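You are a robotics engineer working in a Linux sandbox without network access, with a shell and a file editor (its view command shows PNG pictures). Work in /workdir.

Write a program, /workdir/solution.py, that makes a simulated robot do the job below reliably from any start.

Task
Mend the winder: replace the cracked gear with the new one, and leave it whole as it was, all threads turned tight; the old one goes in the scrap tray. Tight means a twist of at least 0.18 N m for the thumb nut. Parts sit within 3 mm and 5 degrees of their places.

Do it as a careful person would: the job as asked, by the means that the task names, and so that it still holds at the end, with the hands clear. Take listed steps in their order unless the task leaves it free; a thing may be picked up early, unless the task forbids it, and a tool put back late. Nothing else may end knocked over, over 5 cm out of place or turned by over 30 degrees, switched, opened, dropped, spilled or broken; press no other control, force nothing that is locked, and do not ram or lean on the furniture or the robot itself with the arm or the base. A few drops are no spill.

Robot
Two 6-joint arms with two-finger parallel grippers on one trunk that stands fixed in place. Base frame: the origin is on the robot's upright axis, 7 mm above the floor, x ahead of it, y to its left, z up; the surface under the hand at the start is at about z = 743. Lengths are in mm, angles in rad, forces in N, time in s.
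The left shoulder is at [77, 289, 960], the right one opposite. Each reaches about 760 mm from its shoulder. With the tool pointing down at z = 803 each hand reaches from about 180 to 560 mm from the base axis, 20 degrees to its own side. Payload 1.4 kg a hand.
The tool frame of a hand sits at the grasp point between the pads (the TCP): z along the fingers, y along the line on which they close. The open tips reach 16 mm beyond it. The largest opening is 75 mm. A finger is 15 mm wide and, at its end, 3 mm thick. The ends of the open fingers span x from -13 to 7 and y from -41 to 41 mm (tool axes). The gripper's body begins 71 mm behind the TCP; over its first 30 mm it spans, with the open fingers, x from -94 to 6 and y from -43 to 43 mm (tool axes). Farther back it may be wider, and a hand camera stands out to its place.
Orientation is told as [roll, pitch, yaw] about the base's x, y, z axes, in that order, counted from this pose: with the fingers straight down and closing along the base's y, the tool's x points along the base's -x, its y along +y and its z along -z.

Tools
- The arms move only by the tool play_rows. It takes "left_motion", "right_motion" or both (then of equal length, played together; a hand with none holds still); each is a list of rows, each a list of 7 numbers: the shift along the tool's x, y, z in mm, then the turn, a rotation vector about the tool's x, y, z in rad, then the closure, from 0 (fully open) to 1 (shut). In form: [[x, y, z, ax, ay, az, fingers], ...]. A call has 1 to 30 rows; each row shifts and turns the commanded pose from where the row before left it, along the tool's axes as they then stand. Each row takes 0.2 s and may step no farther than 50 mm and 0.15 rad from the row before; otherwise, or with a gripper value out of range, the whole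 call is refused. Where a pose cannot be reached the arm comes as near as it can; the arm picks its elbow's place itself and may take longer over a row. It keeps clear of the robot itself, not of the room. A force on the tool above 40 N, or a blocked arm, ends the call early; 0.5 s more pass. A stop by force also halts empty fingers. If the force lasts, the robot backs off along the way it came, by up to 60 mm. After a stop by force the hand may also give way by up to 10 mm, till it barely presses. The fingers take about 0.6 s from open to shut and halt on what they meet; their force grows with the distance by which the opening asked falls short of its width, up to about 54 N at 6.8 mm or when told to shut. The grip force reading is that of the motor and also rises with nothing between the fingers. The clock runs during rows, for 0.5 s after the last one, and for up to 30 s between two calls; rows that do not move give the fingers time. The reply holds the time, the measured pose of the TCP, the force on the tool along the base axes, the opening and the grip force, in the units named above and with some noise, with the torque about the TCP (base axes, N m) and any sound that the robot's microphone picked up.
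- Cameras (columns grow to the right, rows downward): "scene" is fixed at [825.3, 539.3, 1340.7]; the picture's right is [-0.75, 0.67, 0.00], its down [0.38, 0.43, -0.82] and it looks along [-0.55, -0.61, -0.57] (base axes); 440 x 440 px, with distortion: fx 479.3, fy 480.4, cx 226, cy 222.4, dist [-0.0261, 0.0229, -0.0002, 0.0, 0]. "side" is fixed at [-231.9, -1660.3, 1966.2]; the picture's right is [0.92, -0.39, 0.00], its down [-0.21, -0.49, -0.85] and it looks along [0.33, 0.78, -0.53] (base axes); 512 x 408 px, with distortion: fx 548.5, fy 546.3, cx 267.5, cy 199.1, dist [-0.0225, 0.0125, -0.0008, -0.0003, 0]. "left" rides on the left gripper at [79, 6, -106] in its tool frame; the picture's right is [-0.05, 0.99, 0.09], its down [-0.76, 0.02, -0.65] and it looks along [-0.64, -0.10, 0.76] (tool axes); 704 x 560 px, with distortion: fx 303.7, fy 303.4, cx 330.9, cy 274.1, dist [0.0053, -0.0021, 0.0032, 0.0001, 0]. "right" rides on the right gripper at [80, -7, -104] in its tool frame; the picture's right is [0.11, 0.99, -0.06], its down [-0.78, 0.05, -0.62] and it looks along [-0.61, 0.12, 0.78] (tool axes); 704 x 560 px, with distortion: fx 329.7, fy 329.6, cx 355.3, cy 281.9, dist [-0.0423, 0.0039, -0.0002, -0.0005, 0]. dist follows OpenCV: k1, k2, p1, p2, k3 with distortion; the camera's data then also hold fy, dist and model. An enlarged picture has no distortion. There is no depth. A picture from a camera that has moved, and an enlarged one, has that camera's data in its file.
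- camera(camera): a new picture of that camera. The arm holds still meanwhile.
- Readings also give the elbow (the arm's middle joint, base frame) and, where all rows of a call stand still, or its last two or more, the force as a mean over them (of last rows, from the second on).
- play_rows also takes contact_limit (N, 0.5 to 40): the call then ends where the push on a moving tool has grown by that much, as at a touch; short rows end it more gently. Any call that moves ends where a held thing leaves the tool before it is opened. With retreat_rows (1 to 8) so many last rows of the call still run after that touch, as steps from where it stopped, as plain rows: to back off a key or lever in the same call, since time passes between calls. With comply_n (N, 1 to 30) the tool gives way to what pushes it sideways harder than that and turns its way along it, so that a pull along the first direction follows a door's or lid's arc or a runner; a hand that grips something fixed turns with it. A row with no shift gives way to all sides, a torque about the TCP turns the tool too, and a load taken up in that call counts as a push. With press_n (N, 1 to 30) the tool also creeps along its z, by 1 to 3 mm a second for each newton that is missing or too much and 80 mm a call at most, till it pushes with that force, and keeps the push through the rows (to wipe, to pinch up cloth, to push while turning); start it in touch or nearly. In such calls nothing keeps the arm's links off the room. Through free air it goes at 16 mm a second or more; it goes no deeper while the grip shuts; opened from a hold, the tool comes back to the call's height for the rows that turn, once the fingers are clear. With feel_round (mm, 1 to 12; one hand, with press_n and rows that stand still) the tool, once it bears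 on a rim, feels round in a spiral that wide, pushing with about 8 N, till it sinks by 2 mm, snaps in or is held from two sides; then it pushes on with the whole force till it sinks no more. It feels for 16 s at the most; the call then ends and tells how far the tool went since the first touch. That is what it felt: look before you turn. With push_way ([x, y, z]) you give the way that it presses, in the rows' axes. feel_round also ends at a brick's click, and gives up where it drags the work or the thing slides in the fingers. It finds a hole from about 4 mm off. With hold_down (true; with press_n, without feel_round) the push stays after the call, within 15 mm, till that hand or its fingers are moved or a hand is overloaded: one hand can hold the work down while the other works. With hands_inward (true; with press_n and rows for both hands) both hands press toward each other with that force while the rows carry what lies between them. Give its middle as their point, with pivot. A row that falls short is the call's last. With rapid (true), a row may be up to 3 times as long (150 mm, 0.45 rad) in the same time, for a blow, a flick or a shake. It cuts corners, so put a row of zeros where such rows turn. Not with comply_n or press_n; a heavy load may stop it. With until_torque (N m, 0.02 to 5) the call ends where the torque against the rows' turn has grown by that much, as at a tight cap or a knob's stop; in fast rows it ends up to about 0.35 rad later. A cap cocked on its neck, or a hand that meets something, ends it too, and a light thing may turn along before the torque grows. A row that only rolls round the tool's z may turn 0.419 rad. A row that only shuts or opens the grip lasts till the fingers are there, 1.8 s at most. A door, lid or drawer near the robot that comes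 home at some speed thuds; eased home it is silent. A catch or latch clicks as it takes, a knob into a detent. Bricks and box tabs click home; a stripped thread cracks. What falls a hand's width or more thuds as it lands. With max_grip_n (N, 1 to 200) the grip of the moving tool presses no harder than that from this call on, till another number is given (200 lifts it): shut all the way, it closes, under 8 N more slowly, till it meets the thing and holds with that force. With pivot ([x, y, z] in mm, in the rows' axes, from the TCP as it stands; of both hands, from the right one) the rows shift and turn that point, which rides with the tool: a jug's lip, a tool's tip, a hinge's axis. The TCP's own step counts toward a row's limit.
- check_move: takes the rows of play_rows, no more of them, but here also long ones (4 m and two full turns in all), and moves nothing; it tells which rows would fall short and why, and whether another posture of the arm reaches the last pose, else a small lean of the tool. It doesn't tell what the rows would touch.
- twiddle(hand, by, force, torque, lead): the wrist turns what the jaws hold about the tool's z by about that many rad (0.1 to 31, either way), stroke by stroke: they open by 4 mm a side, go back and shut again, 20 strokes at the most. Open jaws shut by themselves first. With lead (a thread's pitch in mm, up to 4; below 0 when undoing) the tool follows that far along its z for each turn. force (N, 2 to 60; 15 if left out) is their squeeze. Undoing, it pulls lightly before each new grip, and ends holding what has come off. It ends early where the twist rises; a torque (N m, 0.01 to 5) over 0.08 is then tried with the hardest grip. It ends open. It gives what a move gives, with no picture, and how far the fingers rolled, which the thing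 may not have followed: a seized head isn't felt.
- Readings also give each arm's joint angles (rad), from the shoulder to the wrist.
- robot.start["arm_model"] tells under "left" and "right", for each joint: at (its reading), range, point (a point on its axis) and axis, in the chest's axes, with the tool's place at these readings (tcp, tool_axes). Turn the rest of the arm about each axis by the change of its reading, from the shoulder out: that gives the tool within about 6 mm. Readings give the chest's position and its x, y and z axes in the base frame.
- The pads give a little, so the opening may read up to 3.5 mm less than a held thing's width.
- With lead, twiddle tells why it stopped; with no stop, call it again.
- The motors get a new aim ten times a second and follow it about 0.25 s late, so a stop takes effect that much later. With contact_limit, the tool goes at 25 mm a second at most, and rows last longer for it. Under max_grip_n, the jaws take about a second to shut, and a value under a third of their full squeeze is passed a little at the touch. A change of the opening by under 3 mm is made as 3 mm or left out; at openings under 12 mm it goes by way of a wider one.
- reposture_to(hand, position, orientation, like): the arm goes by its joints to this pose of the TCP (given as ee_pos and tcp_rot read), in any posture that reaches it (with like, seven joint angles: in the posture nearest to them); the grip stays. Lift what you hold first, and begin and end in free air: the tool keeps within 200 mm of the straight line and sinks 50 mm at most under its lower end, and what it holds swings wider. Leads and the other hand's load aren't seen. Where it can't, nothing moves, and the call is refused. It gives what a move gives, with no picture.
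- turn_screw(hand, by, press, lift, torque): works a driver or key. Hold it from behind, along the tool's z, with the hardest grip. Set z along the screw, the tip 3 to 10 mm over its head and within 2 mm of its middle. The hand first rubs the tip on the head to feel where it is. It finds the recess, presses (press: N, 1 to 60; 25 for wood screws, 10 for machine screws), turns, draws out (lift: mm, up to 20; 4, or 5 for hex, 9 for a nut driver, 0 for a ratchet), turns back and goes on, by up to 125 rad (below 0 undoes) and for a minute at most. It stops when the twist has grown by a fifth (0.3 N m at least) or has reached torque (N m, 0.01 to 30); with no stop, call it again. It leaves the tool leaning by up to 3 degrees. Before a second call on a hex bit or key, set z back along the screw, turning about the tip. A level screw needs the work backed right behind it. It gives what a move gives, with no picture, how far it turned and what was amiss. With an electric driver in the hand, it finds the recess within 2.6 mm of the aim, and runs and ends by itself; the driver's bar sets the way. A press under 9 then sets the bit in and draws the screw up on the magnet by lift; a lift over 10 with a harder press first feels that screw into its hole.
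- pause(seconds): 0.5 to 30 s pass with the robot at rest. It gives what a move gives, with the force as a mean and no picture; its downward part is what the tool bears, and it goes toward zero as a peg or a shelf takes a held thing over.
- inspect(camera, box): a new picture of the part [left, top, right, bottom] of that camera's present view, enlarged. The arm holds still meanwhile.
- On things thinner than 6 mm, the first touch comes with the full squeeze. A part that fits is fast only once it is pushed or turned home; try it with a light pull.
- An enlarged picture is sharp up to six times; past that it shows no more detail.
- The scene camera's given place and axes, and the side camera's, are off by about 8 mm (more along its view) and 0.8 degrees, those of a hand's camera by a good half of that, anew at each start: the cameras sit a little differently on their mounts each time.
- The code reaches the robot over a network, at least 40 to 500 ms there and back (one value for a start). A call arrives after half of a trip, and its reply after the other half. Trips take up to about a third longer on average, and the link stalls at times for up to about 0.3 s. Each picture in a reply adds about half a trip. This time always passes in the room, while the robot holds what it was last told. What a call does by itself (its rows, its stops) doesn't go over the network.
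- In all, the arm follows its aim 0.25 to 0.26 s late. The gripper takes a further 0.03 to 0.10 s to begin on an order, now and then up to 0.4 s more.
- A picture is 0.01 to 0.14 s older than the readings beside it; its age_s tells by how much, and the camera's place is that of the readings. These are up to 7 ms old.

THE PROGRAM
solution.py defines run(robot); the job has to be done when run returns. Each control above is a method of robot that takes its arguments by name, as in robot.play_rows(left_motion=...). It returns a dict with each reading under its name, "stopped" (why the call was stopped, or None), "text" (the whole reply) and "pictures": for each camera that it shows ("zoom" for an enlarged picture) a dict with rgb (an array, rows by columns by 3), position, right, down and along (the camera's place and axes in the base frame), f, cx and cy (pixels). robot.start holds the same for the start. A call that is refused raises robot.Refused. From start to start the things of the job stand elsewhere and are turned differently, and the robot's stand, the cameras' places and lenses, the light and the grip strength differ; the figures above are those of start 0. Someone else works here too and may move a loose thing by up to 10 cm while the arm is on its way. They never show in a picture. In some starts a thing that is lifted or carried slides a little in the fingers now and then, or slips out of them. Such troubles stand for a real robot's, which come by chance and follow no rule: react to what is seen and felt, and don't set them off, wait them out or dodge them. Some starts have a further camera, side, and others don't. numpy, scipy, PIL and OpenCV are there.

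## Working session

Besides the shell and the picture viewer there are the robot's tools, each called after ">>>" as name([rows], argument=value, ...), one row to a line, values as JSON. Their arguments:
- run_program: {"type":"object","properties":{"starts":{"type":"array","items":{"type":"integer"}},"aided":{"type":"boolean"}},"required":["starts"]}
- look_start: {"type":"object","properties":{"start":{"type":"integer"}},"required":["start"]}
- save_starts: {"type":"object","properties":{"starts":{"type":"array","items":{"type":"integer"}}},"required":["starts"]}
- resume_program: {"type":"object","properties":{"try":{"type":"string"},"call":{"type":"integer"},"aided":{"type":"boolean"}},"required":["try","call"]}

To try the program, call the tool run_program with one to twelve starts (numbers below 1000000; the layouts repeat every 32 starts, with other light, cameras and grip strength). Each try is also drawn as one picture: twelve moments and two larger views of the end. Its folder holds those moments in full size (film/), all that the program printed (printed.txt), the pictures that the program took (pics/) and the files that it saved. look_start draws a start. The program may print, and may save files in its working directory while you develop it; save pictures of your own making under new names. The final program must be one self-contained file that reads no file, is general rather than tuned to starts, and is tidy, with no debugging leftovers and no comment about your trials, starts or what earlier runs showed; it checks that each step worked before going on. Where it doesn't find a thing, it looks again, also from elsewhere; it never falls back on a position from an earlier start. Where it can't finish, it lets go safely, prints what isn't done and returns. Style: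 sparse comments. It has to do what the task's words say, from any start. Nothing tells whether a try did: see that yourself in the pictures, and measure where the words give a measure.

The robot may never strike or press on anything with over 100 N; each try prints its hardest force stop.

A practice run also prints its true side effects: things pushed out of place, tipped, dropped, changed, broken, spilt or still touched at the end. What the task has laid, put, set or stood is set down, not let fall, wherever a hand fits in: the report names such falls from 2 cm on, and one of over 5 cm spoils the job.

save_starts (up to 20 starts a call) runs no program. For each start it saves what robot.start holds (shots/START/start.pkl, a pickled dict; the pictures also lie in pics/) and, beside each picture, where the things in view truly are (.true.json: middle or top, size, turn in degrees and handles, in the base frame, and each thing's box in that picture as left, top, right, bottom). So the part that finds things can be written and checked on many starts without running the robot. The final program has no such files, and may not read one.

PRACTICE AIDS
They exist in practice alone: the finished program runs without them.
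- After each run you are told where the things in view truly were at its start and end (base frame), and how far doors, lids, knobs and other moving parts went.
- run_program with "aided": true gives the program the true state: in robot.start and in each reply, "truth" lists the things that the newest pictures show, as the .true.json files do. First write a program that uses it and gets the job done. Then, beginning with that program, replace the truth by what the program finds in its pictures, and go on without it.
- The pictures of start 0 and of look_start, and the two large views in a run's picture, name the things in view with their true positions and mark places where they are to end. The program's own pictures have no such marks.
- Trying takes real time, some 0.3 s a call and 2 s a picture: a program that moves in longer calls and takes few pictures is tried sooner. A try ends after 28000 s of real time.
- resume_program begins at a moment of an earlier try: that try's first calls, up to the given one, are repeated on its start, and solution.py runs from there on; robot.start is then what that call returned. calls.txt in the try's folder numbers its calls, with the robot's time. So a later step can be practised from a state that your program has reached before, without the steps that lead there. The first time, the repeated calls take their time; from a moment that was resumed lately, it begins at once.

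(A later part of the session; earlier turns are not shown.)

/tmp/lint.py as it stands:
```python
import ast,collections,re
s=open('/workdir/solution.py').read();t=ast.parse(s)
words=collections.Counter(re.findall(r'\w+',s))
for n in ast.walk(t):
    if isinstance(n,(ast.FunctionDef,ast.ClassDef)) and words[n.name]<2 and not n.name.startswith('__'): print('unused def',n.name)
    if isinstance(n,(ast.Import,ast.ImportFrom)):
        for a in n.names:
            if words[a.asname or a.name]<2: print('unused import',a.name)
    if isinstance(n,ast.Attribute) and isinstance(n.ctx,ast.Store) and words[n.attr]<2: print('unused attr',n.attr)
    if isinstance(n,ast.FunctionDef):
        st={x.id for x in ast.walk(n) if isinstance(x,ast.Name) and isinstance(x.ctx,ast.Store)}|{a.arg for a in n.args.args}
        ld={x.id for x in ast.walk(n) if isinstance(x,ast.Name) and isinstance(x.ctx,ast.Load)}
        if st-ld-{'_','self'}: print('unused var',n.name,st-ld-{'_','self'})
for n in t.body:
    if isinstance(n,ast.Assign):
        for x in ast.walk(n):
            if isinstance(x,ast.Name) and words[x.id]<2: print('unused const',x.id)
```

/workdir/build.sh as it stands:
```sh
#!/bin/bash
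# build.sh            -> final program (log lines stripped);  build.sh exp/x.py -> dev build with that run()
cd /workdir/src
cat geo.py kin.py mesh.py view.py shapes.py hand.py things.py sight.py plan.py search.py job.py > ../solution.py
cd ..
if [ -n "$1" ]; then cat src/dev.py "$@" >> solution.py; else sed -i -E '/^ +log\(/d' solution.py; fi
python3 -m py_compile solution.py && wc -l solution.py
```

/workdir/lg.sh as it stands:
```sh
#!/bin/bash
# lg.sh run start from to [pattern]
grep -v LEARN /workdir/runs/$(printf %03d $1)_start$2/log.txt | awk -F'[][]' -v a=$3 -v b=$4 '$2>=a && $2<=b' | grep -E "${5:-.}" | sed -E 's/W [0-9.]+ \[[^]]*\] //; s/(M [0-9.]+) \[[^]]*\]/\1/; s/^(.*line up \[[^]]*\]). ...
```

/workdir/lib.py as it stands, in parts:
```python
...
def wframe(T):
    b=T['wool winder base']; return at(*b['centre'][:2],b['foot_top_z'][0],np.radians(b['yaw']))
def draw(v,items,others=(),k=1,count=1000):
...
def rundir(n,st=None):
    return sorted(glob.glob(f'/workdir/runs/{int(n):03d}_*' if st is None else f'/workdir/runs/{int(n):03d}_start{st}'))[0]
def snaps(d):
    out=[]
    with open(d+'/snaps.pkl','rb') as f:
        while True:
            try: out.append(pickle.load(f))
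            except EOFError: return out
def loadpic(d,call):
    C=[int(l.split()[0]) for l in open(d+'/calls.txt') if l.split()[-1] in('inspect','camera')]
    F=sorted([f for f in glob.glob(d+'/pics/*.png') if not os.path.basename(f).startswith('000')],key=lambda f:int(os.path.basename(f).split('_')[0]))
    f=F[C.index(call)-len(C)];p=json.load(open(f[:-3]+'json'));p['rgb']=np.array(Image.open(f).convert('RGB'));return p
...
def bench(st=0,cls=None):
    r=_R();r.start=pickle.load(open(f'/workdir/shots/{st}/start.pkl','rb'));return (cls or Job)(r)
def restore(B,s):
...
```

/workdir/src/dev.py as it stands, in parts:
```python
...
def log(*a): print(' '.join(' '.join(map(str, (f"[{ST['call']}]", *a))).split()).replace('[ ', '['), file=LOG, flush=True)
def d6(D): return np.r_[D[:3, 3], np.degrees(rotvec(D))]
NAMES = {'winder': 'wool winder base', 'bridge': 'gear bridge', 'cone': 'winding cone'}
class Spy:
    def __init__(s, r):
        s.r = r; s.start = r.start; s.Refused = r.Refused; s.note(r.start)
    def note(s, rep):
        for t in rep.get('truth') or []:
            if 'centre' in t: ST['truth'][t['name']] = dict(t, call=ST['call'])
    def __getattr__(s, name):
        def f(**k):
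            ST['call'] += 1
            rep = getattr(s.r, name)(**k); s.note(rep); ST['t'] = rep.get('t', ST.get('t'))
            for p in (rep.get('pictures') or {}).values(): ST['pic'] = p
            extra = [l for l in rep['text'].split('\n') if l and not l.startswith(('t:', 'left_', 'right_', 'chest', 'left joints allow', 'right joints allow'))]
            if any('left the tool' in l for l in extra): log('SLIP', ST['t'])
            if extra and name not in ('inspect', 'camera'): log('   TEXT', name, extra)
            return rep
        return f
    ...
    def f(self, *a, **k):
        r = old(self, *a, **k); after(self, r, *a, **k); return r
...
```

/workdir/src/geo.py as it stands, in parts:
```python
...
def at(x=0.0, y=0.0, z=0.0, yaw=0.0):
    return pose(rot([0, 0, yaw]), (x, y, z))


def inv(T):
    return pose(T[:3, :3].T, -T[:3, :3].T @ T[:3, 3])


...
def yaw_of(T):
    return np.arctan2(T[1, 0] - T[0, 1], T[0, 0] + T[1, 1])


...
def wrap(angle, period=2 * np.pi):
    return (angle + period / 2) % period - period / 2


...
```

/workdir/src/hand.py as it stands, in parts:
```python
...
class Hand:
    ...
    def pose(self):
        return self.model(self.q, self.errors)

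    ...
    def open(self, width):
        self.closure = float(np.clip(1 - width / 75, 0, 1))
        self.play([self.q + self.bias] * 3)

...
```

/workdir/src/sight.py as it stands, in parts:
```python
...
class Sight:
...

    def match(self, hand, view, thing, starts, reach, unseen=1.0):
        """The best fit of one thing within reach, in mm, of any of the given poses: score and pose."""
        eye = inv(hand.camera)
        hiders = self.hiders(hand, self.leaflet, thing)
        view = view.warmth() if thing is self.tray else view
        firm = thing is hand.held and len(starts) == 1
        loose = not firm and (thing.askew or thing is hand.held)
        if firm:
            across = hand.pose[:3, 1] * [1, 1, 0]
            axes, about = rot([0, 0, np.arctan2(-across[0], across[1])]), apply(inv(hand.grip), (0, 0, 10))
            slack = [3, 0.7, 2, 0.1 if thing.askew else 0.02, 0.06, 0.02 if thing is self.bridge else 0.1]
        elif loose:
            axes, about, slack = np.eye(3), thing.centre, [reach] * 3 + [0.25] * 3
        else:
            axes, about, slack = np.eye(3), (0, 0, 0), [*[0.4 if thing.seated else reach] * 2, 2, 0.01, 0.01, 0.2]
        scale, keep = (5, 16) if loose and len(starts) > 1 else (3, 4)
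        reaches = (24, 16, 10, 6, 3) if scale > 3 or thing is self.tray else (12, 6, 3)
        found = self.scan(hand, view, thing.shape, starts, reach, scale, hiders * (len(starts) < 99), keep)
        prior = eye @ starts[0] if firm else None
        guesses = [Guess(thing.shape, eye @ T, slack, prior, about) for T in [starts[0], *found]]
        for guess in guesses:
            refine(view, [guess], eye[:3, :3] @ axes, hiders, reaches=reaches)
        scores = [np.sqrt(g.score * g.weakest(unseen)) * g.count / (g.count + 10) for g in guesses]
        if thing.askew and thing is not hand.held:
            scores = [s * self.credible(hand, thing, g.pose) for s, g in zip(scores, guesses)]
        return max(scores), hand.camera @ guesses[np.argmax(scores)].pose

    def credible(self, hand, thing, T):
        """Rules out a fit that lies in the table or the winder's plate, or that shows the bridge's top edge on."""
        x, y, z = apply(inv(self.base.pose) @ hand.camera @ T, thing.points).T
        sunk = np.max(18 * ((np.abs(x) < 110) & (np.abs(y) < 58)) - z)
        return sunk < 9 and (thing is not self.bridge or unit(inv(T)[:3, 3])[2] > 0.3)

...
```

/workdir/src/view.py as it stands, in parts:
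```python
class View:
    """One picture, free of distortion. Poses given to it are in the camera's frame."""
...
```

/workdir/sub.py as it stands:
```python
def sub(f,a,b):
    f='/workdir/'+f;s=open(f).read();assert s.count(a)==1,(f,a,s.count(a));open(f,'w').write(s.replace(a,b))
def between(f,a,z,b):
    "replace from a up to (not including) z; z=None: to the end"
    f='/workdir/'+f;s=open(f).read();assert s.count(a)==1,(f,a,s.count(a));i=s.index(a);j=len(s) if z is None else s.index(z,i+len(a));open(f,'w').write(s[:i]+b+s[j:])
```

```bash
cd /workdir && cat > /tmp/t.py <<'E'
from lib import *
src=open('/workdir/src/sight.py').read()
import textwrap
def variant(s):
    code=src[src.index('    def match(self'):src.index('    def credible')]
    code=code.replace("0.02 if thing is self.bridge else 0.1]",f"min({s},0.1)]").replace("0.01, 0.01, 0.2]",f"0.01, 0.01, {s}]")
    ns={};exec(textwrap.dedent(code),globals(),ns);return ns['match']
V={s:variant(s) for s in (0.2,0.04,0.02)}
R=[]
for st in map(int,sys.argv[1:]):
    d=rundir(37,st);B=bench(st%32)
    for s in snaps(d):
        if s['tag']!='cone' or 'cone' in s['seated'] or s['truth']['winding cone']['call']!=s['call']: continue
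        h=restore(B,s);v=View(loadpic(d,s['call']))
        true=np.radians(s['truth']['winding cone']['yaw']-s['truth']['wool winder base']['yaw'])
        err=lambda T:np.degrees(wrap(yaw_of(inv(B.base.pose)@T)-true,np.pi))
        T0=B.cone.pose@at(yaw=-np.radians(err(B.cone.pose)))
        R.append([err(B.cone.pose)]+[err(f(B,h,v,B.cone,[at(1,-1)@T0@at(yaw=np.radians(o))],8)[1]) for f in V.values() for o in (0,5)])
R=np.array(R);print(len(R));print('rms',np.sqrt((R.clip(-9,9)**2).mean(0)));print('q90',np.quantile(abs(R),.9,0));print('med',np.median(abs(R),0));print('q20',np.quantile(abs(R),.2,0))
E
(./py /tmp/t.py 148 20 289 > /tmp/l1.txt 2>&1 &); timeout 570 ./py /tmp/t.py 294 291 305 > /tmp/l2.txt 2>&1; sleep 8; cat /tmp/l1.txt /tmp/l2.txt | head -40
```

```text
66
rms [2.44 2.01 4.45 0.63 3.73 0.25 4.43]
q90 [4.9  4.08 9.69 1.06 5.53 0.4  5.15]
med [0.57 0.75 1.42 0.4  3.06 0.17 4.38]
q20 [0.16 0.34 0.43 0.15 1.34 0.05 3.71]
73
rms [2.54 1.09 2.39 0.37 3.11 0.19 4.23]
q90 [2.62 1.49 3.33 0.58 4.57 0.33 4.87]
med [0.47 0.52 0.93 0.3  2.59 0.13 4.41]
q20 [0.22 0.24 0.27 0.1  0.87 0.05 3.65]
```

```bash
cd /workdir && cat > /tmp/e.py <<'E'
from sub import *
sub('src/sight.py','0.02 if thing is self.bridge else 0.1]','0.02 if thing in (self.bridge, self.cone) else 0.1]')
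sub('src/sight.py','''            axes, about, slack = np.eye(3), (0, 0, 0), [*[0.4 if thing.seated else reach] * 2, 2, 0.01, 0.01, 0.2]
''','''            axes, about = np.eye(3), (0, 0, 0)
            slack = [*[0.4 if thing.seated else reach] * 2, 2, 0.01, 0.01, 0.02 if thing is self.cone else 0.2]
''')
E
./py /tmp/e.py; ./build.sh; awk 'length>120' solution.py; for s in 20 52 148 180 289 291 294 295 299 305 307 309; do echo -n "$s: "; grep TWIST runs/037_start$s/log.txt | sed -E 's/.*TWIST \[([^]]*)\].*/\1/' | awk '{printf "%s %s %s (n%d) | ", $(NF-2),$(NF-1),$NF,NF}'; grep -c 'START ON' runs/037_start$s/log.txt | tr '\n' ' '; grep -c 'push home' runs/037_start$s/log.txt; done; cat runs/037_start52/printed.txt | head; ./lg.sh 37 52 380 412 | grep -v LEARN | cut -c1-180 | head -30
```

```text
2022 solution.py
20: 0.09 0.09 0.04 (n9) | 0.4 0.43 0.44 (n18) | 7 4
52: 0.02 0.05 0.06 (n9) | 0.36 0.41 0.41 (n15) | 6 4
148: 0.04 0.06 0.06 (n9) | 0.4 0.4 0.45 (n17) | 7 4
180: 0.05 0.03 0.07 (n9) | 0.38 0.42 0.39 (n30) | 7 4
289: 0.06 0.07 0.06 (n9) | 0.41 0.38 0.47 (n17) | 6 4
291: 0.06 0.1 0.05 (n9) | 0.38 0.43 0.43 (n20) | 6 4
294: 0.09 0.11 0.05 (n9) | 0.42 0.42 0.44 (n19) | 6 5
295: 0.1 0.09 0.08 (n9) | 0.43 0.47 0.45 (n17) | 7 4
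299: 0.09 0.08 0.07 (n9) | 0.42 0.44 0.41 (n14) | 6 5
305: 0.1 0.09 0.08 (n9) | 0.43 0.45 0.45 (n16) | 6 4
307: 0.08 0.04 0.07 (n9) | 0.41 0.4 0.44 (n16) | 6 4
309: 0.07 0.07 0.04 (n9) | 0.39 0.39 0.44 (n20) | 7 5
[381] LOOK left bridge True M 0.90 [-173.7 28.3 -1.5] y60.3 t0.8 TRUE [-174 28 0] y60 t0
[381] reach miss [-0.76 0.8 30.01 -0.13 0.23 -0.01]
[384] LOOK left bridge True M 0.90 [-173.7 28.7 -1.1] y60.4 t0.8 TRUE [-174 28 0] y60 t0
[384] reach miss [-0.97 0.51 0.29 0.24 0.4 -0.28]
[386] lift 0 [0.32 0.23 0.07 0.08 -0.28 -0.06]
[387] LOOK left bridge True M 0.90 [-174.3 28.6 16.5] y60.3 t0.8 TRUE [-175 28 17] y60 t0
[389] SLIP 907.6
[389] TEXT play_rows ['stopped in row 5 (left hand): the held thing left the tool; the commanded pose is now the measured one']
[389] MISHAP the bridge slipped from the fingers
[393] LOOK left winder True [0. 0. 0.] y0.0 t0.0 TRUE [429 123 752] y-35 t0
[396] recognise bridge 0.87 True [-172.8 21.8 -1.1] y58.5 t3.0 TRUE [-173 22 0] y58 t0
[396] REC bridge True [-132. 28. 10.] M 0.47 1091
[399] LOOK left scrap tray True M 0.76 [-287.9 34.8 -1.3] y-177.5 t0.5 TRUE [-287 36 0] y2 t0
[400] LOOK left cracked gear True M 0.60 [-275.2 46.4 4.6] y92.8 t0.1 TRUE [-278 47 4] y92 t0
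[401] LOOK left thumb nut True M 0.62 [-160.2 -64.3 -1.7] y-123.2 t0.3 TRUE [-161 -64 0] y-101 t0
[402] LOOK left crank True M 0.69 [-197.4 128.2 0.7] y0.1 t0.2 TRUE [-196 128 0] y0 t0
[405] LOOK left bridge True M 0.90 [-173.1 22. -1.1] y58.5 t1.8 TRUE [-173 22 0] y58 t0
[405] reach miss [-0.48 0.76 23.27 1.37 1.11 0.32]
[408] LOOK left bridge True M 0.86 [-172.7 21.7 -1.2] y58.6 t1.0 TRUE [-173 22 0] y58 t0
[408] reach miss [0.78 -0.18 1.06 1.28 0.66 0.29]
[410] lift 0 [1. -0.59 0.37 0.09 0.1 -0.23]
[411] LOOK left bridge True M 0.89 [-173.7 21.2 16.9] y58.6 t1.2 TRUE [-174 21 18] y58 t0
```

View /workdir/runs/037_start52/film.png

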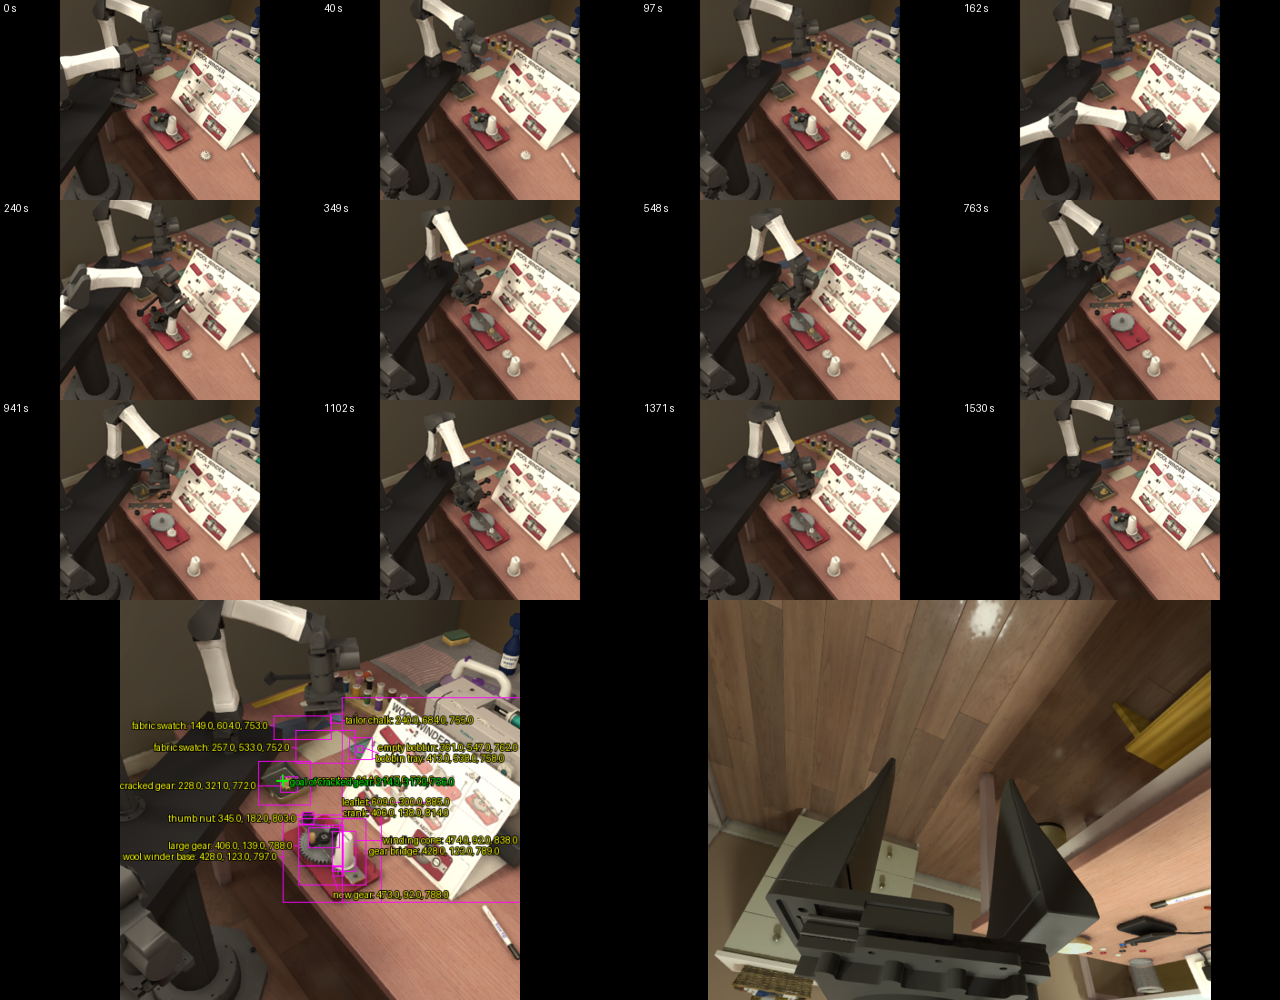

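```bash
cd /workdir && ./build.sh && ./py /tmp/lint.py && grep -n -E 'log\(|DEG|rel_str|truth|open\(.*["'"'"']' solution.py | grep -v 'np.log' | head; cp -r src old/src36 && cp solution.py old/final36.py
```

```text
2022 solution.py
1967:                hand.open(hand.reading("width") + 20)
```

>>> run_program(starts=[22,23,24,25,26,27,28,29,30,31])

```text
start 22: the program ran to its end; ended at 1546 s after 644 calls; force stops 0; side effects: none; picture: runs/038_start22/film.png
truly, at the start (base frame, mm): wool winder base middle [485.0, -78.0, 801.0], turned -55.0 degrees; large gear middle [469.0, -56.0, 792.0], turned -55.0 degrees; new gear middle [651.0, -258.0, 772.0], turned -43.0 degrees; gear bridge middle [485.0, -78.0, 792.0], turned -55.0 degrees; crank middle [469.0, -56.0, 817.0], turned -55.0 degrees; winding cone middle [516.0, -122.0, 841.0], turned -55.0 degrees; thumb nut middle [425.0, 6.0, 806.0], turned -55.0 degrees; cracked gear middle [519.0, -120.0, 792.0], turned -55.0 degrees; scrap tray top [323.0, 138.0, 759.0], turned -42.0 degrees; scrap tray middle [323.0, 138.0, 769.0], turned -42.0 degrees; fabric swatch middle [438.0, 341.0, 756.0], its own corners [[345.0, 329.0, 756.0], [400.0, 260.0, 756.0], [528.0, 355.0, 756.0], [473.0, 424.0, 756.0]], 100% lying open; leaflet middle [683.0, -3.0, 888.0], turned -55.0 degrees; empty bobbin middle [569.0, 278.0, 765.0], turned -55.0 degrees; bobbin middle [596.0, 239.0, 765.0], turned -55.0 degrees; empty bobbin middle [541.0, 317.0, 765.0], turned -55.0 degrees
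truly, at the end (base frame, mm): wool winder base middle [484.0, -78.0, 801.0], turned -54.0 degrees; large gear middle [469.0, -55.0, 792.0], turned -54.0 degrees; new gear middle [516.0, -122.0, 792.0], turned -54.0 degrees; gear bridge middle [484.0, -77.0, 792.0], turned -54.0 degrees; crank middle [468.0, -55.0, 817.0], turned -54.0 degrees; winding cone middle [516.0, -122.0, 841.0], turned -54.0 degrees; thumb nut middle [425.0, 5.0, 806.0], turned 69.0 degrees; cracked gear middle [325.0, 139.0, 776.0], turned 3.0 degrees; scrap tray top [323.0, 138.0, 759.0], turned -42.0 degrees; fabric swatch middle [363.0, 447.0, 757.0], its own corners [[269.0, 449.0, 756.0], [313.0, 373.0, 757.0], [454.0, 447.0, 756.0], [410.0, 522.0, 756.0]], 100% lying open; fabric swatch middle [438.0, 341.0, 756.0], its own corners [[345.0, 329.0, 756.0], [400.0, 260.0, 756.0], [528.0, 355.0, 756.0], [473.0, 424.0, 756.0]], 100% lying open; tailor chalk middle [482.0, 489.0, 759.0], turned 68.0 degrees; scrap tray middle [323.0, 138.0, 769.0], turned -42.0 degrees; thimble middle [519.0, 425.0, 766.0], turned -108.0 degrees; tailor chalk middle [372.0, 628.0, 759.0], turned -69.0 degrees; empty bobbin middle [541.0, 317.0, 765.0], turned -55.0 degrees
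truly, parts that move: thread take-up lever slides from 0 (shut) to 34 (open) mm: 0 at the start, 0 to 0 on the way, 0 at the end; bobbin cover slides from 0 (shut) to 32 (open) mm: 0 at the start, 0 to 0 on the way, 0 at the end; stitch length dial turns from 0 (shut) to 200 (open) degrees: 100 at the start, 100 to 100 on the way, 100 at the end; needle position dial turns from 0 (shut) to 48 (open) degrees: 24 at the start, 24 to 24 on the way, 24 at the end; thread tension dial turns from 0 (shut) to 110 (open) degrees: 41.1 at the start, 41.1 to 41.1 on the way, 41.1 at the end; stitch width dial turns from 0 (shut) to 88 (open) degrees: 0 at the start, 0 to 0 on the way, 0 at the end
The winder is mended and the cracked gear lies in the scrap tray.

start 23: the program ran to its end; ended at 1626 s after 638 calls; force stops 0; side effects: none; picture: runs/038_start23/film.png
truly, at the start (base frame, mm): wool winder base middle [402.0, -47.0, 789.0], turned -49.0 degrees; large gear middle [385.0, -26.0, 780.0], turned -49.0 degrees; new gear middle [536.0, -154.0, 760.0], turned -54.0 degrees; gear bridge middle [402.0, -47.0, 780.0], turned -49.0 degrees; crank middle [384.0, -26.0, 805.0], turned -49.0 degrees; winding cone middle [439.0, -88.0, 829.0], turned -49.0 degrees; thumb nut middle [335.0, 30.0, 794.0], turned -49.0 degrees; cracked gear middle [441.0, -86.0, 780.0], turned -49.0 degrees; scrap tray top [274.0, 170.0, 747.0], turned -58.0 degrees; scrap tray middle [274.0, 170.0, 757.0], turned -58.0 degrees; leaflet middle [593.0, 121.0, 876.0], turned -48.0 degrees; thread take-up lever middle [600.0, 283.0, 1015.0], slid to 0.0 (shut 0.0, open 34.0); bobbin middle [478.0, 351.0, 753.0], turned -48.0 degrees; empty bobbin middle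 [445.0, 386.0, 753.0], turned -48.0 degrees; thread tension dial middle [644.0, 261.0, 1013.0], turned to 41.1 degrees (shut 0.0, open 110.0); fabric swatch middle [308.0, 433.0, 744.0], its own corners [[217.0, 410.0, 744.0], [281.0, 348.0, 744.0], [396.0, 458.0, 744.0], [332.0, 519.0, 744.0]], 100% lying open
truly, at the end (base frame, mm): wool winder base middle [402.0, -46.0, 789.0], turned -49.0 degrees; large gear middle [385.0, -26.0, 780.0], turned -49.0 degrees; new gear middle [439.0, -87.0, 780.0], turned -51.0 degrees; gear bridge middle [402.0, -46.0, 780.0], turned -49.0 degrees; crank middle [385.0, -25.0, 805.0], turned -49.0 degrees; winding cone middle [439.0, -87.0, 829.0], turned -51.0 degrees; thumb nut middle [335.0, 31.0, 794.0], turned -14.0 degrees; cracked gear middle [276.0, 171.0, 764.0], turned -13.0 degrees; scrap tray top [274.0, 170.0, 747.0], turned -58.0 degrees; fabric swatch middle [308.0, 433.0, 744.0], its own corners [[217.0, 410.0, 744.0], [281.0, 348.0, 744.0], [396.0, 458.0, 744.0], [332.0, 519.0, 744.0]], 100% lying open; empty bobbin middle [413.0, 422.0, 753.0], turned -48.0 degrees; empty bobbin middle [445.0, 386.0, 753.0], turned -48.0 degrees; fabric swatch middle [221.0, 529.0, 745.0], its own corners [[127.0, 519.0, 744.0], [181.0, 449.0, 745.0], [311.0, 540.0, 744.0], [259.0, 609.0, 744.0]], 100% lying open; bobbin middle [444.0, 450.0, 753.0], turned -48.0 degrees; bobbin tray middle [461.0, 400.0, 749.0], turned -48.0 degrees; bobbin middle [476.0, 414.0, 753.0], turned -48.0 degrees
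truly, parts that move: thread take-up lever slides from 0 (shut) to 34 (open) mm: 0 at the start, 0 to 0 on the way, 0 at the end; thread tension dial turns from 0 (shut) to 110 (open) degrees: 41.1 at the start, 41.1 to 41.1 on the way, 41.1 at the end; bobbin cover slides from 0 (shut) to 32 (open) mm: 0 at the start, 0 to 0 on the way, 0 at the end; reverse lever slides from 0 (shut) to 20 (open) mm: -0 at the start, -0 to -0 on the way, -0 at the end; stitch length dial turns from 0 (shut) to 200 (open) degrees: 100 at the start, 100 to 100 on the way, 100 at the end; accessory drawer slides from 0 (shut) to 95 (open) mm: 0 at the start, 0 to 0 on the way, 0 at the end
The winder is mended and the cracked gear lies in the scrap tray.

start 24: the program ran to its end; ended at 1624 s after 592 calls; force stops 0; side effects: none; picture: runs/038_start24/film.png
truly, at the start (base frame, mm): wool winder base middle [396.0, -40.0, 789.0], turned -57.0 degrees; large gear middle [381.0, -18.0, 780.0], turned -57.0 degrees; new gear middle [545.0, -231.0, 760.0], turned -69.0 degrees; gear bridge middle [396.0, -40.0, 780.0], turned -57.0 degrees; crank middle [381.0, -18.0, 805.0], turned -57.0 degrees; winding cone middle [426.0, -86.0, 829.0], turned -57.0 degrees; thumb nut middle [340.0, 45.0, 794.0], turned -57.0 degrees; cracked gear middle [429.0, -84.0, 780.0], turned -57.0 degrees; scrap tray top [295.0, 243.0, 747.0], turned -66.0 degrees; scrap tray middle [295.0, 243.0, 757.0], turned -66.0 degrees; leaflet middle [621.0, 66.0, 876.0], turned -56.0 degrees; bobbin middle [539.0, 310.0, 753.0], turned -56.0 degrees; fabric swatch middle [383.0, 415.0, 744.0], its own corners [[290.0, 405.0, 744.0], [344.0, 335.0, 744.0], [474.0, 427.0, 744.0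], [419.0, 497.0, 744.0]], 100% lying open; empty bobbin middle [512.0, 349.0, 753.0], turned -56.0 degrees; empty bobbin middle [485.0, 389.0, 753.0], turned -56.0 degrees; thread tension dial middle [691.0, 197.0, 1013.0], turned to 41.1 degrees (shut 0.0, open 110.0)
truly, at the end (base frame, mm): wool winder base middle [396.0, -40.0, 789.0], turned -57.0 degrees; large gear middle [381.0, -17.0, 780.0], turned -57.0 degrees; new gear middle [425.0, -85.0, 780.0], turned -57.0 degrees; gear bridge middle [395.0, -40.0, 780.0], turned -57.0 degrees; crank middle [380.0, -17.0, 806.0], turned -56.0 degrees; winding cone middle [425.0, -85.0, 829.0], turned -57.0 degrees; thumb nut middle [340.0, 46.0, 794.0], turned 58.0 degrees; cracked gear middle [298.0, 245.0, 764.0], turned -66.0 degrees; scrap tray top [295.0, 243.0, 747.0], turned -66.0 degrees; fabric swatch middle [383.0, 415.0, 744.0], its own corners [[290.0, 405.0, 744.0], [344.0, 335.0, 744.0], [474.0, 427.0, 744.0], [419.0, 497.0, 744.0]], 100% lying open; scrap tray middle [295.0, 243.0, 757.0], turned -66.0 degrees; fabric swatch middle [310.0, 522.0, 745.0], its own corners [[216.0, 526.0, 744.0], [259.0, 449.0, 746.0], [401.0, 520.0, 744.0], [359.0, 597.0, 744.0]], 100% lying open; empty bobbin middle [485.0, 389.0, 753.0], turned -56.0 degrees; thimble middle [436.0, 527.0, 754.0], turned -36.0 degrees; empty bobbin middle [512.0, 349.0, 753.0], turned -56.0 degrees; bobbin middle [520.0, 413.0, 753.0], turned -56.0 degrees
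truly, parts that move: thread tension dial turns from 0 (shut) to 110 (open) degrees: 41.1 at the start, 41.1 to 41.1 on the way, 41.1 at the end
The winder is mended and the cracked gear lies in the scrap tray.

start 25: the program ran to its end; ended at 1607 s after 653 calls; force stops 0; side effects: none; picture: runs/038_start25/film.png
truly, at the start (base frame, mm): wool winder base middle [511.0, -138.0, 799.0], turned -61.0 degrees; large gear middle [498.0, -115.0, 790.0], turned -61.0 degrees; new gear middle [677.0, -308.0, 770.0], turned -34.0 degrees; gear bridge middle [511.0, -138.0, 790.0], turned -61.0 degrees; crank middle [497.0, -115.0, 815.0], turned -61.0 degrees; winding cone middle [538.0, -186.0, 839.0], turned -61.0 degrees; thumb nut middle [461.0, -49.0, 804.0], turned -61.0 degrees; cracked gear middle [541.0, -184.0, 790.0], turned -61.0 degrees; scrap tray top [383.0, 78.0, 757.0], turned -32.0 degrees; scrap tray middle [383.0, 78.0, 767.0], turned -32.0 degrees; fabric swatch middle [462.0, 299.0, 754.0], its own corners [[369.0, 285.0, 754.0], [425.0, 217.0, 754.0], [552.0, 314.0, 754.0], [495.0, 382.0, 754.0]], 100% lying open
truly, at the end (base frame, mm): wool winder base middle [510.0, -138.0, 799.0], turned -60.0 degrees; large gear middle [497.0, -114.0, 790.0], turned -60.0 degrees; new gear middle [537.0, -185.0, 790.0], turned -61.0 degrees; gear bridge middle [510.0, -138.0, 790.0], turned -60.0 degrees; crank middle [497.0, -114.0, 815.0], turned -60.0 degrees; winding cone middle [538.0, -186.0, 839.0], turned -61.0 degrees; thumb nut middle [460.0, -49.0, 804.0], turned 60.0 degrees; cracked gear middle [384.0, 76.0, 774.0], turned -31.0 degrees; scrap tray top [383.0, 78.0, 757.0], turned -32.0 degrees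; fabric swatch middle [385.0, 403.0, 755.0], its own corners [[291.0, 404.0, 754.0], [337.0, 328.0, 755.0], [476.0, 405.0, 754.0], [431.0, 479.0, 754.0]], 100% lying open; fabric swatch middle [462.0, 299.0, 754.0], its own corners [[369.0, 285.0, 754.0], [425.0, 217.0, 754.0], [552.0, 314.0, 754.0], [495.0, 382.0, 754.0]], 100% lying open; ruler middle [357.0, 592.0, 755.0], turned 47.0 degrees; thimble middle [527.0, 383.0, 764.0], turned -74.0 degrees; tailor chalk middle [513.0, 521.0, 757.0], turned 24.0 degrees; tailor chalk middle [475.0, 590.0, 757.0], turned -33.0 degrees; empty bobbin middle [565.0, 276.0, 763.0], turned -54.0 degrees
truly, parts that move: stitch length dial turns from 0 (shut) to 200 (open) degrees: 100 at the start, 100 to 100 on the way, 100 at the end
The winder is mended and the cracked gear lies in the scrap tray.

start 26: the program ran to its end; ended at 1509 s after 615 calls; force stops 0; side effects: none; picture: runs/038_start26/film.png
truly, at the start (base frame, mm): wool winder base middle [446.0, -108.0, 790.0], turned -35.0 degrees; large gear middle [424.0, -92.0, 781.0], turned -35.0 degrees; new gear middle [625.0, -210.0, 761.0], turned -35.0 degrees; gear bridge middle [446.0, -108.0, 781.0], turned -35.0 degrees; crank middle [424.0, -92.0, 806.0], turned -35.0 degrees; winding cone middle [491.0, -139.0, 830.0], turned -35.0 degrees; thumb nut middle [362.0, -49.0, 795.0], turned -35.0 degrees; cracked gear middle [493.0, -136.0, 781.0], turned -35.0 degrees; scrap tray top [298.0, 163.0, 748.0], turned -46.0 degrees; scrap tray middle [298.0, 163.0, 758.0], turned -46.0 degrees; leaflet middle [612.0, 44.0, 877.0], turned -53.0 degrees; thread take-up lever middle [635.0, 205.0, 1016.0], slid to 0.0 (shut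 0.0, open 34.0); bobbin middle [519.0, 284.0, 754.0], turned -53.0 degrees; thread tension dial middle [676.0, 178.0, 1014.0], turned to 41.1 degrees (shut 0.0, open 110.0); empty bobbin middle [491.0, 323.0, 754.0], turned -53.0 degrees; fabric swatch middle [359.0, 383.0, 745.0], its own corners [[266.0, 369.0, 745.0], [323.0, 301.0, 745.0], [449.0, 399.0, 745.0], [391.0, 466.0, 745.0]], 100% lying open
truly, at the end (base frame, mm): wool winder base middle [446.0, -107.0, 790.0], turned -35.0 degrees; large gear middle [424.0, -91.0, 781.0], turned -35.0 degrees; new gear middle [491.0, -139.0, 781.0], turned -36.0 degrees; gear bridge middle [446.0, -108.0, 781.0], turned -35.0 degrees; crank middle [425.0, -92.0, 807.0], turned -35.0 degrees; winding cone middle [491.0, -138.0, 830.0], turned -36.0 degrees; thumb nut middle [363.0, -48.0, 795.0], turned 97.0 degrees; cracked gear middle [301.0, 164.0, 765.0], turned 0.0 degrees; scrap tray top [298.0, 163.0, 748.0], turned -46.0 degrees; fabric swatch middle [359.0, 383.0, 745.0], its own corners [[266.0, 369.0, 745.0], [323.0, 301.0, 745.0], [449.0, 399.0, 745.0], [391.0, 466.0, 745.0]], 100% lying open; fabric swatch middle [281.0, 487.0, 746.0], its own corners [[187.0, 487.0, 745.0], [233.0, 411.0, 747.0], [372.0, 489.0, 745.0], [327.0, 563.0, 745.0]], 100% lying open; empty bobbin middle [462.0, 361.0, 754.0], turned -53.0 degrees; thimble middle [446.0, 510.0, 755.0], turned -55.0 degrees; bobbin middle [495.0, 387.0, 754.0], turned -53.0 degrees; empty bobbin middle [491.0, 323.0, 754.0], turned -53.0 degrees; scrap tray middle [298.0, 163.0, 758.0], turned -46.0 degrees
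truly, parts that move: thread take-up lever slides from 0 (shut) to 34 (open) mm: 0 at the start, 0 to 0 on the way, 0 at the end; thread tension dial turns from 0 (shut) to 110 (open) degrees: 41.1 at the start, 41.1 to 41.1 on the way, 41.1 at the end; bobbin cover slides from 0 (shut) to 32 (open) mm: 0 at the start, 0 to 0 on the way, 0 at the end; reverse lever slides from 0 (shut) to 20 (open) mm: -0 at the start, -0 to -0 on the way, -0 at the end; accessory drawer slides from 0 (shut) to 95 (open) mm: 0 at the start, 0 to 0 on the way, 0 at the end; stitch selector dial turns from 0 (shut) to 180 (open) degrees: 60 at the start, 60 to 60 on the way, 60 at the end
The winder is mended and the cracked gear lies in the scrap tray.

start 27: the program ran to its end; ended at 1462 s after 607 calls; force stops 0; side effects: none; picture: runs/038_start27/film.png
truly, at the start (base frame, mm): wool winder base middle [455.0, -22.0, 792.0], turned -95.0 degrees; large gear middle [457.0, 5.0, 783.0], turned -95.0 degrees; new gear middle [543.0, -242.0, 763.0], turned -83.0 degrees; gear bridge middle [455.0, -22.0, 783.0], turned -95.0 degrees; crank middle [457.0, 5.0, 808.0], turned -95.0 degrees; winding cone middle [450.0, -77.0, 832.0], turned -95.0 degrees; thumb nut middle [464.0, 79.0, 797.0], turned -95.0 degrees; cracked gear middle [453.0, -77.0, 783.0], turned -95.0 degrees; scrap tray top [524.0, 225.0, 750.0], turned -135.0 degrees; scrap tray middle [524.0, 225.0, 760.0], turned -135.0 degrees; leaflet middle [701.0, -56.0, 879.0], turned -90.0 degrees; felt pen middle [609.0, -361.0, 752.0], turned -34.0 degrees; pen cap middle [575.0, -411.0, 753.0], turned -34.0 degrees
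truly, at the end (base frame, mm): wool winder base middle [455.0, -21.0, 792.0], turned -95.0 degrees; large gear middle [457.0, 5.0, 783.0], turned -95.0 degrees; new gear middle [450.0, -76.0, 783.0], turned -94.0 degrees; gear bridge middle [455.0, -22.0, 783.0], turned -95.0 degrees; crank middle [457.0, 5.0, 808.0], turned -96.0 degrees; winding cone middle [450.0, -76.0, 832.0], turned -94.0 degrees; thumb nut middle [464.0, 80.0, 797.0], turned 25.0 degrees; cracked gear middle [524.0, 227.0, 767.0], turned -45.0 degrees; scrap tray top [524.0, 225.0, 750.0], turned -135.0 degrees; scrap tray middle [524.0, 225.0, 760.0], turned -135.0 degrees; pen cap middle [575.0, -411.0, 753.0], turned -34.0 degrees; felt pen middle [609.0, -361.0, 752.0], turned -34.0 degrees
truly, parts that move: stitch length dial turns from 0 (shut) to 200 (open) degrees: 100 at the start, 100 to 100 on the way, 100 at the end; thread tension dial turns from 0 (shut) to 110 (open) degrees: 41.1 at the start, 41.1 to 41.1 on the way, 41.1 at the end; needle position dial turns from 0 (shut) to 48 (open) degrees: 24 at the start, 24 to 24 on the way, 24 at the end; power switch slides from 0 (shut) to 9 (open) mm: -0 at the start, -0 to -0 on the way, -0 at the end; stitch width dial turns from 0 (shut) to 88 (open) degrees: 0 at the start, 0 to 0 on the way, 0 at the end; sewing pedal turns from 0 (shut) to 12 (open) degrees: -0 at the start, -0 to -0 on the way, -0 at the end
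The winder is mended and the cracked gear lies in the scrap tray.

start 28: the program ran to its end; ended at 2049 s after 784 calls; force stops 0; side effects: none; picture: runs/038_start28/film.png
truly, at the start (base frame, mm): wool winder base middle [425.0, 144.0, 799.0], turned -34.0 degrees; large gear middle [403.0, 159.0, 790.0], turned -34.0 degrees; new gear middle [606.0, 2.0, 770.0], turned -73.0 degrees; gear bridge middle [425.0, 144.0, 791.0], turned -34.0 degrees; crank middle [403.0, 159.0, 816.0], turned -34.0 degrees; winding cone middle [471.0, 113.0, 840.0], turned -34.0 degrees; thumb nut middle [341.0, 201.0, 805.0], turned -34.0 degrees; cracked gear middle [472.0, 115.0, 790.0], turned -34.0 degrees; scrap tray top [231.0, 245.0, 758.0], turned -20.0 degrees; scrap tray middle [231.0, 245.0, 768.0], turned -20.0 degrees; bobbin middle [397.0, 472.0, 764.0], turned -31.0 degrees; empty bobbin middle [356.0, 497.0, 764.0], turned -31.0 degrees; fabric swatch middle [211.0, 504.0, 754.0], its own corners [[131.0, 455.0, 754.0], [209.0, 414.0, 754.0], [289.0, 552.0, 754.0], [210.0, 593.0, 754.0]], 100% lying open; empty bobbin middle [315.0, 522.0, 764.0], turned -31.0 degrees; bobbin tray middle [367.0, 515.0, 760.0], turned -31.0 degrees; leaflet middle [572.0, 284.0, 887.0], turned -31.0 degrees
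truly, at the end (base frame, mm): wool winder base middle [425.0, 144.0, 799.0], turned -35.0 degrees; large gear middle [403.0, 160.0, 790.0], turned -100.0 degrees; new gear middle [471.0, 113.0, 790.0], turned 147.0 degrees; gear bridge middle [426.0, 144.0, 791.0], turned -35.0 degrees; crank middle [403.0, 160.0, 816.0], turned -103.0 degrees; winding cone middle [471.0, 112.0, 840.0], turned -35.0 degrees; thumb nut middle [341.0, 202.0, 805.0], turned 121.0 degrees; cracked gear middle [247.0, 247.0, 774.0], turned -65.0 degrees; scrap tray top [231.0, 245.0, 758.0], turned -20.0 degrees; empty bobbin middle [356.0, 497.0, 764.0], turned -31.0 degrees; empty bobbin middle [315.0, 522.0, 764.0], turned -31.0 degrees; bobbin middle [397.0, 472.0, 764.0], turned -31.0 degrees; scrap tray middle [231.0, 245.0, 768.0], turned -20.0 degrees; fabric swatch middle [211.0, 504.0, 754.0], its own corners [[131.0, 455.0, 754.0], [209.0, 414.0, 754.0], [289.0, 552.0, 754.0], [210.0, 593.0, 754.0]], 100% lying open; bobbin tray middle [367.0, 515.0, 760.0], turned -31.0 degrees; bobbin middle [378.0, 533.0, 764.0], turned -31.0 degrees
truly, parts that move: stitch length dial turns from 0 (shut) to 200 (open) degrees: 100 at the start, 100 to 100 on the way, 100 at the end; needle position dial turns from 0 (shut) to 48 (open) degrees: 24 at the start, 24 to 24 on the way, 24 at the end; stitch width dial turns from 0 (shut) to 88 (open) degrees: 0 at the start, 0 to 0 on the way, 0 at the end; thread tension dial turns from 0 (shut) to 110 (open) degrees: 41.1 at the start, 41.1 to 41.1 on the way, 41.1 at the end; needle bar slides from 0 (shut) to 26 (open) mm: 0 at the start, 0 to 0 on the way, 0 at the end; bobbin cover slides from 0 (shut) to 32 (open) mm: 0 at the start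, 0 to 0 on the way, 0 at the end
Stopped because the crank isn't seen in its place. Not done: check the work.

start 29: the program ran to its end; ended at 1570 s after 663 calls; force stops 0; side effects: none; picture: runs/038_start29/film.png
truly, at the start (base frame, mm): wool winder base middle [484.0, -79.0, 798.0], turned -73.0 degrees; large gear middle [476.0, -53.0, 789.0], turned -73.0 degrees; new gear middle [551.0, -230.0, 769.0], turned -71.0 degrees; gear bridge middle [484.0, -79.0, 789.0], turned -73.0 degrees; crank middle [476.0, -53.0, 814.0], turned -73.0 degrees; winding cone middle [500.0, -131.0, 838.0], turned -73.0 degrees; thumb nut middle [454.0, 19.0, 803.0], turned -73.0 degrees; cracked gear middle [504.0, -130.0, 789.0], turned -73.0 degrees; scrap tray top [487.0, 244.0, 756.0], turned -79.0 degrees; scrap tray middle [487.0, 244.0, 766.0], turned -79.0 degrees
truly, at the end (base frame, mm): wool winder base middle [484.0, -78.0, 798.0], turned -73.0 degrees; large gear middle [476.0, -52.0, 789.0], turned -73.0 degrees; new gear middle [500.0, -131.0, 789.0], turned -72.0 degrees; gear bridge middle [483.0, -78.0, 789.0], turned -73.0 degrees; crank middle [476.0, -52.0, 814.0], turned -73.0 degrees; winding cone middle [501.0, -131.0, 838.0], turned -72.0 degrees; thumb nut middle [454.0, 19.0, 803.0], turned 57.0 degrees; cracked gear middle [486.0, 246.0, 773.0], turned -35.0 degrees; scrap tray top [487.0, 244.0, 756.0], turned -79.0 degrees; scrap tray middle [487.0, 244.0, 766.0], turned -79.0 degrees; fabric swatch middle [617.0, 401.0, 753.0], its own corners [[526.0, 426.0, 752.0], [551.0, 341.0, 752.0], [706.0, 379.0, 753.0], [680.0, 464.0, 752.0]], 100% lying open; fabric swatch middle [588.0, 527.0, 753.0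], its own corners [[502.0, 565.0, 753.0], [514.0, 478.0, 754.0], [672.0, 492.0, 753.0], [661.0, 579.0, 753.0]], 100% lying open
truly, parts that move: thread take-up lever slides from 0 (shut) to 34 (open) mm: 0 at the start, 0 to 0 on the way, 0 at the end; bobbin cover slides from 0 (shut) to 32 (open) mm: 0 at the start, 0 to 0 on the way, 0 at the end; thread tension dial turns from 0 (shut) to 110 (open) degrees: 41.1 at the start, 41.1 to 41.1 on the way, 41.1 at the end; needle position dial turns from 0 (shut) to 48 (open) degrees: 24 at the start, 24 to 24 on the way, 24 at the end; sewing pedal turns from 0 (shut) to 12 (open) degrees: -0 at the start, -0 to -0 on the way, -0 at the end; accessory drawer slides from 0 (shut) to 95 (open) mm: 0 at the start, 0 to 0 on the way, 0 at the end; power switch slides from 0 (shut) to 9 (open) mm: -0 at the start, -0 to -0 on the way, -0 at the end
The winder is mended and the cracked gear lies in the scrap tray.

start 30: the program ran to its end; ended at 1354 s after 605 calls; force stops 0; side effects: none; picture: runs/038_start30/film.png
truly, at the start (base frame, mm): wool winder base middle [383.0, -125.0, 801.0], turned -60.0 degrees; large gear middle [370.0, -101.0, 792.0], turned -60.0 degrees; new gear middle [493.0, -337.0, 772.0], turned -66.0 degrees; gear bridge middle [383.0, -125.0, 792.0], turned -60.0 degrees; crank middle [370.0, -102.0, 817.0], turned -60.0 degrees; winding cone middle [410.0, -173.0, 841.0], turned -60.0 degrees; thumb nut middle [333.0, -36.0, 806.0], turned -60.0 degrees; cracked gear middle [413.0, -171.0, 792.0], turned -60.0 degrees; scrap tray top [286.0, 138.0, 759.0], turned -75.0 degrees; scrap tray middle [286.0, 138.0, 769.0], turned -75.0 degrees; leaflet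 middle [577.0, -18.0, 888.0], turned -59.0 degrees; thread tension dial middle [654.0, 109.0, 1025.0], turned to 41.1 degrees (shut 0.0, open 110.0); bobbin middle [509.0, 230.0, 765.0], turned -59.0 degrees; empty bobbin middle [484.0, 271.0, 765.0], turned -59.0 degrees; fabric swatch middle [359.0, 344.0, 756.0], its own corners [[265.0, 339.0, 756.0], [315.0, 266.0, 756.0], [450.0, 351.0, 756.0], [400.0, 423.0, 756.0]], 100% lying open; empty bobbin middle [459.0, 312.0, 765.0], turned -59.0 degrees
truly, at the end (base frame, mm): wool winder base middle [383.0, -124.0, 801.0], turned -61.0 degrees; large gear middle [370.0, -101.0, 792.0], turned -60.0 degrees; new gear middle [410.0, -172.0, 792.0], turned -61.0 degrees; gear bridge middle [383.0, -124.0, 792.0], turned -61.0 degrees; crank middle [370.0, -100.0, 817.0], turned -60.0 degrees; winding cone middle [410.0, -172.0, 841.0], turned -61.0 degrees; thumb nut middle [334.0, -35.0, 806.0], turned 47.0 degrees; cracked gear middle [289.0, 139.0, 776.0], turned -30.0 degrees; scrap tray top [286.0, 138.0, 759.0], turned -75.0 degrees; fabric swatch middle [359.0, 344.0, 756.0], its own corners [[265.0, 339.0, 756.0], [315.0, 266.0, 756.0], [450.0, 351.0, 756.0], [400.0, 423.0, 756.0]], 100% lying open; empty bobbin middle [459.0, 312.0, 765.0], turned -59.0 degrees; tailor chalk middle [383.0, 568.0, 759.0], turned -8.0 degrees; bobbin middle [495.0, 334.0, 765.0], turned -59.0 degrees; empty bobbin middle [484.0, 271.0, 765.0], turned -59.0 degrees; scrap tray middle [286.0, 138.0, 769.0], turned -75.0 degrees; thimble middle [522.0, 416.0, 766.0], turned -45.0 degrees
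truly, parts that move: thread tension dial turns from 0 (shut) to 110 (open) degrees: 41.1 at the start, 41.1 to 41.1 on the way, 41.1 at the end; sewing pedal turns from 0 (shut) to 12 (open) degrees: -0 at the start, -0 to -0 on the way, -0 at the end; stitch selector dial turns from 0 (shut) to 180 (open) degrees: 60 at the start, 60 to 60 on the way, 60 at the end
The winder is mended and the cracked gear lies in the scrap tray.

start 31: the program ran to its end; ended at 1591 s after 639 calls; force stops 0; side effects: none; picture: runs/038_start31/film.png
truly, at the start (base frame, mm): wool winder base middle [458.0, -27.0, 792.0], turned -107.0 degrees; large gear middle [466.0, -1.0, 783.0], turned -107.0 degrees; new gear middle [434.0, -274.0, 763.0], turned -113.0 degrees; gear bridge middle [458.0, -27.0, 783.0], turned -107.0 degrees; crank middle [465.0, -1.0, 808.0], turned -107.0 degrees; winding cone middle [442.0, -79.0, 832.0], turned -107.0 degrees; thumb nut middle [487.0, 71.0, 797.0], turned -107.0 degrees; cracked gear middle [445.0, -80.0, 783.0], turned -107.0 degrees; scrap tray top [585.0, 265.0, 750.0], turned -96.0 degrees; scrap tray middle [585.0, 265.0, 760.0], turned -96.0 degrees; pen cap middle [482.0, -434.0, 753.0], turned -71.0 degrees; leaflet middle [699.0, -134.0, 879.0], turned -102.0 degrees; felt pen middle [539.0, -414.0, 752.0], turned -71.0 degrees
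truly, at the end (base frame, mm): wool winder base middle [458.0, -26.0, 792.0], turned -107.0 degrees; large gear middle [465.0, 0.0, 783.0], turned -107.0 degrees; new gear middle [442.0, -79.0, 783.0], turned -106.0 degrees; gear bridge middle [457.0, -27.0, 783.0], turned -107.0 degrees; crank middle [466.0, 0.0, 808.0], turned -107.0 degrees; winding cone middle [442.0, -79.0, 832.0], turned -106.0 degrees; thumb nut middle [487.0, 71.0, 797.0], turned 20.0 degrees; cracked gear middle [587.0, 265.0, 767.0], turned -50.0 degrees; scrap tray top [585.0, 265.0, 750.0], turned -96.0 degrees; pen cap middle [482.0, -434.0, 753.0], turned -71.0 degrees; felt pen middle [539.0, -414.0, 752.0], turned -71.0 degrees; scrap tray middle [585.0, 265.0, 760.0], turned -96.0 degrees; sewing pedal middle [616.0, -623.0, 783.0], turned to -0.0 degrees (shut 0.0, open 12.0)
truly, parts that move: sewing pedal turns from 0 (shut) to 12 (open) degrees: -0 at the start, -0 to -0 on the way, -0 at the end; stitch length dial turns from 0 (shut) to 200 (open) degrees: 100 at the start, 100 to 100 on the way, 100 at the end; stitch width dial turns from 0 (shut) to 88 (open) degrees: 0 at the start, 0 to 0 on the way, 0 at the end; needle position dial turns from 0 (shut) to 48 (open) degrees: 24 at the start, 24 to 24 on the way, 24 at the end; thread tension dial turns from 0 (shut) to 110 (open) degrees: 41.1 at the start, 41.1 to 41.1 on the way, 41.1 at the end
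The winder is mended and the cracked gear lies in the scrap tray.
```

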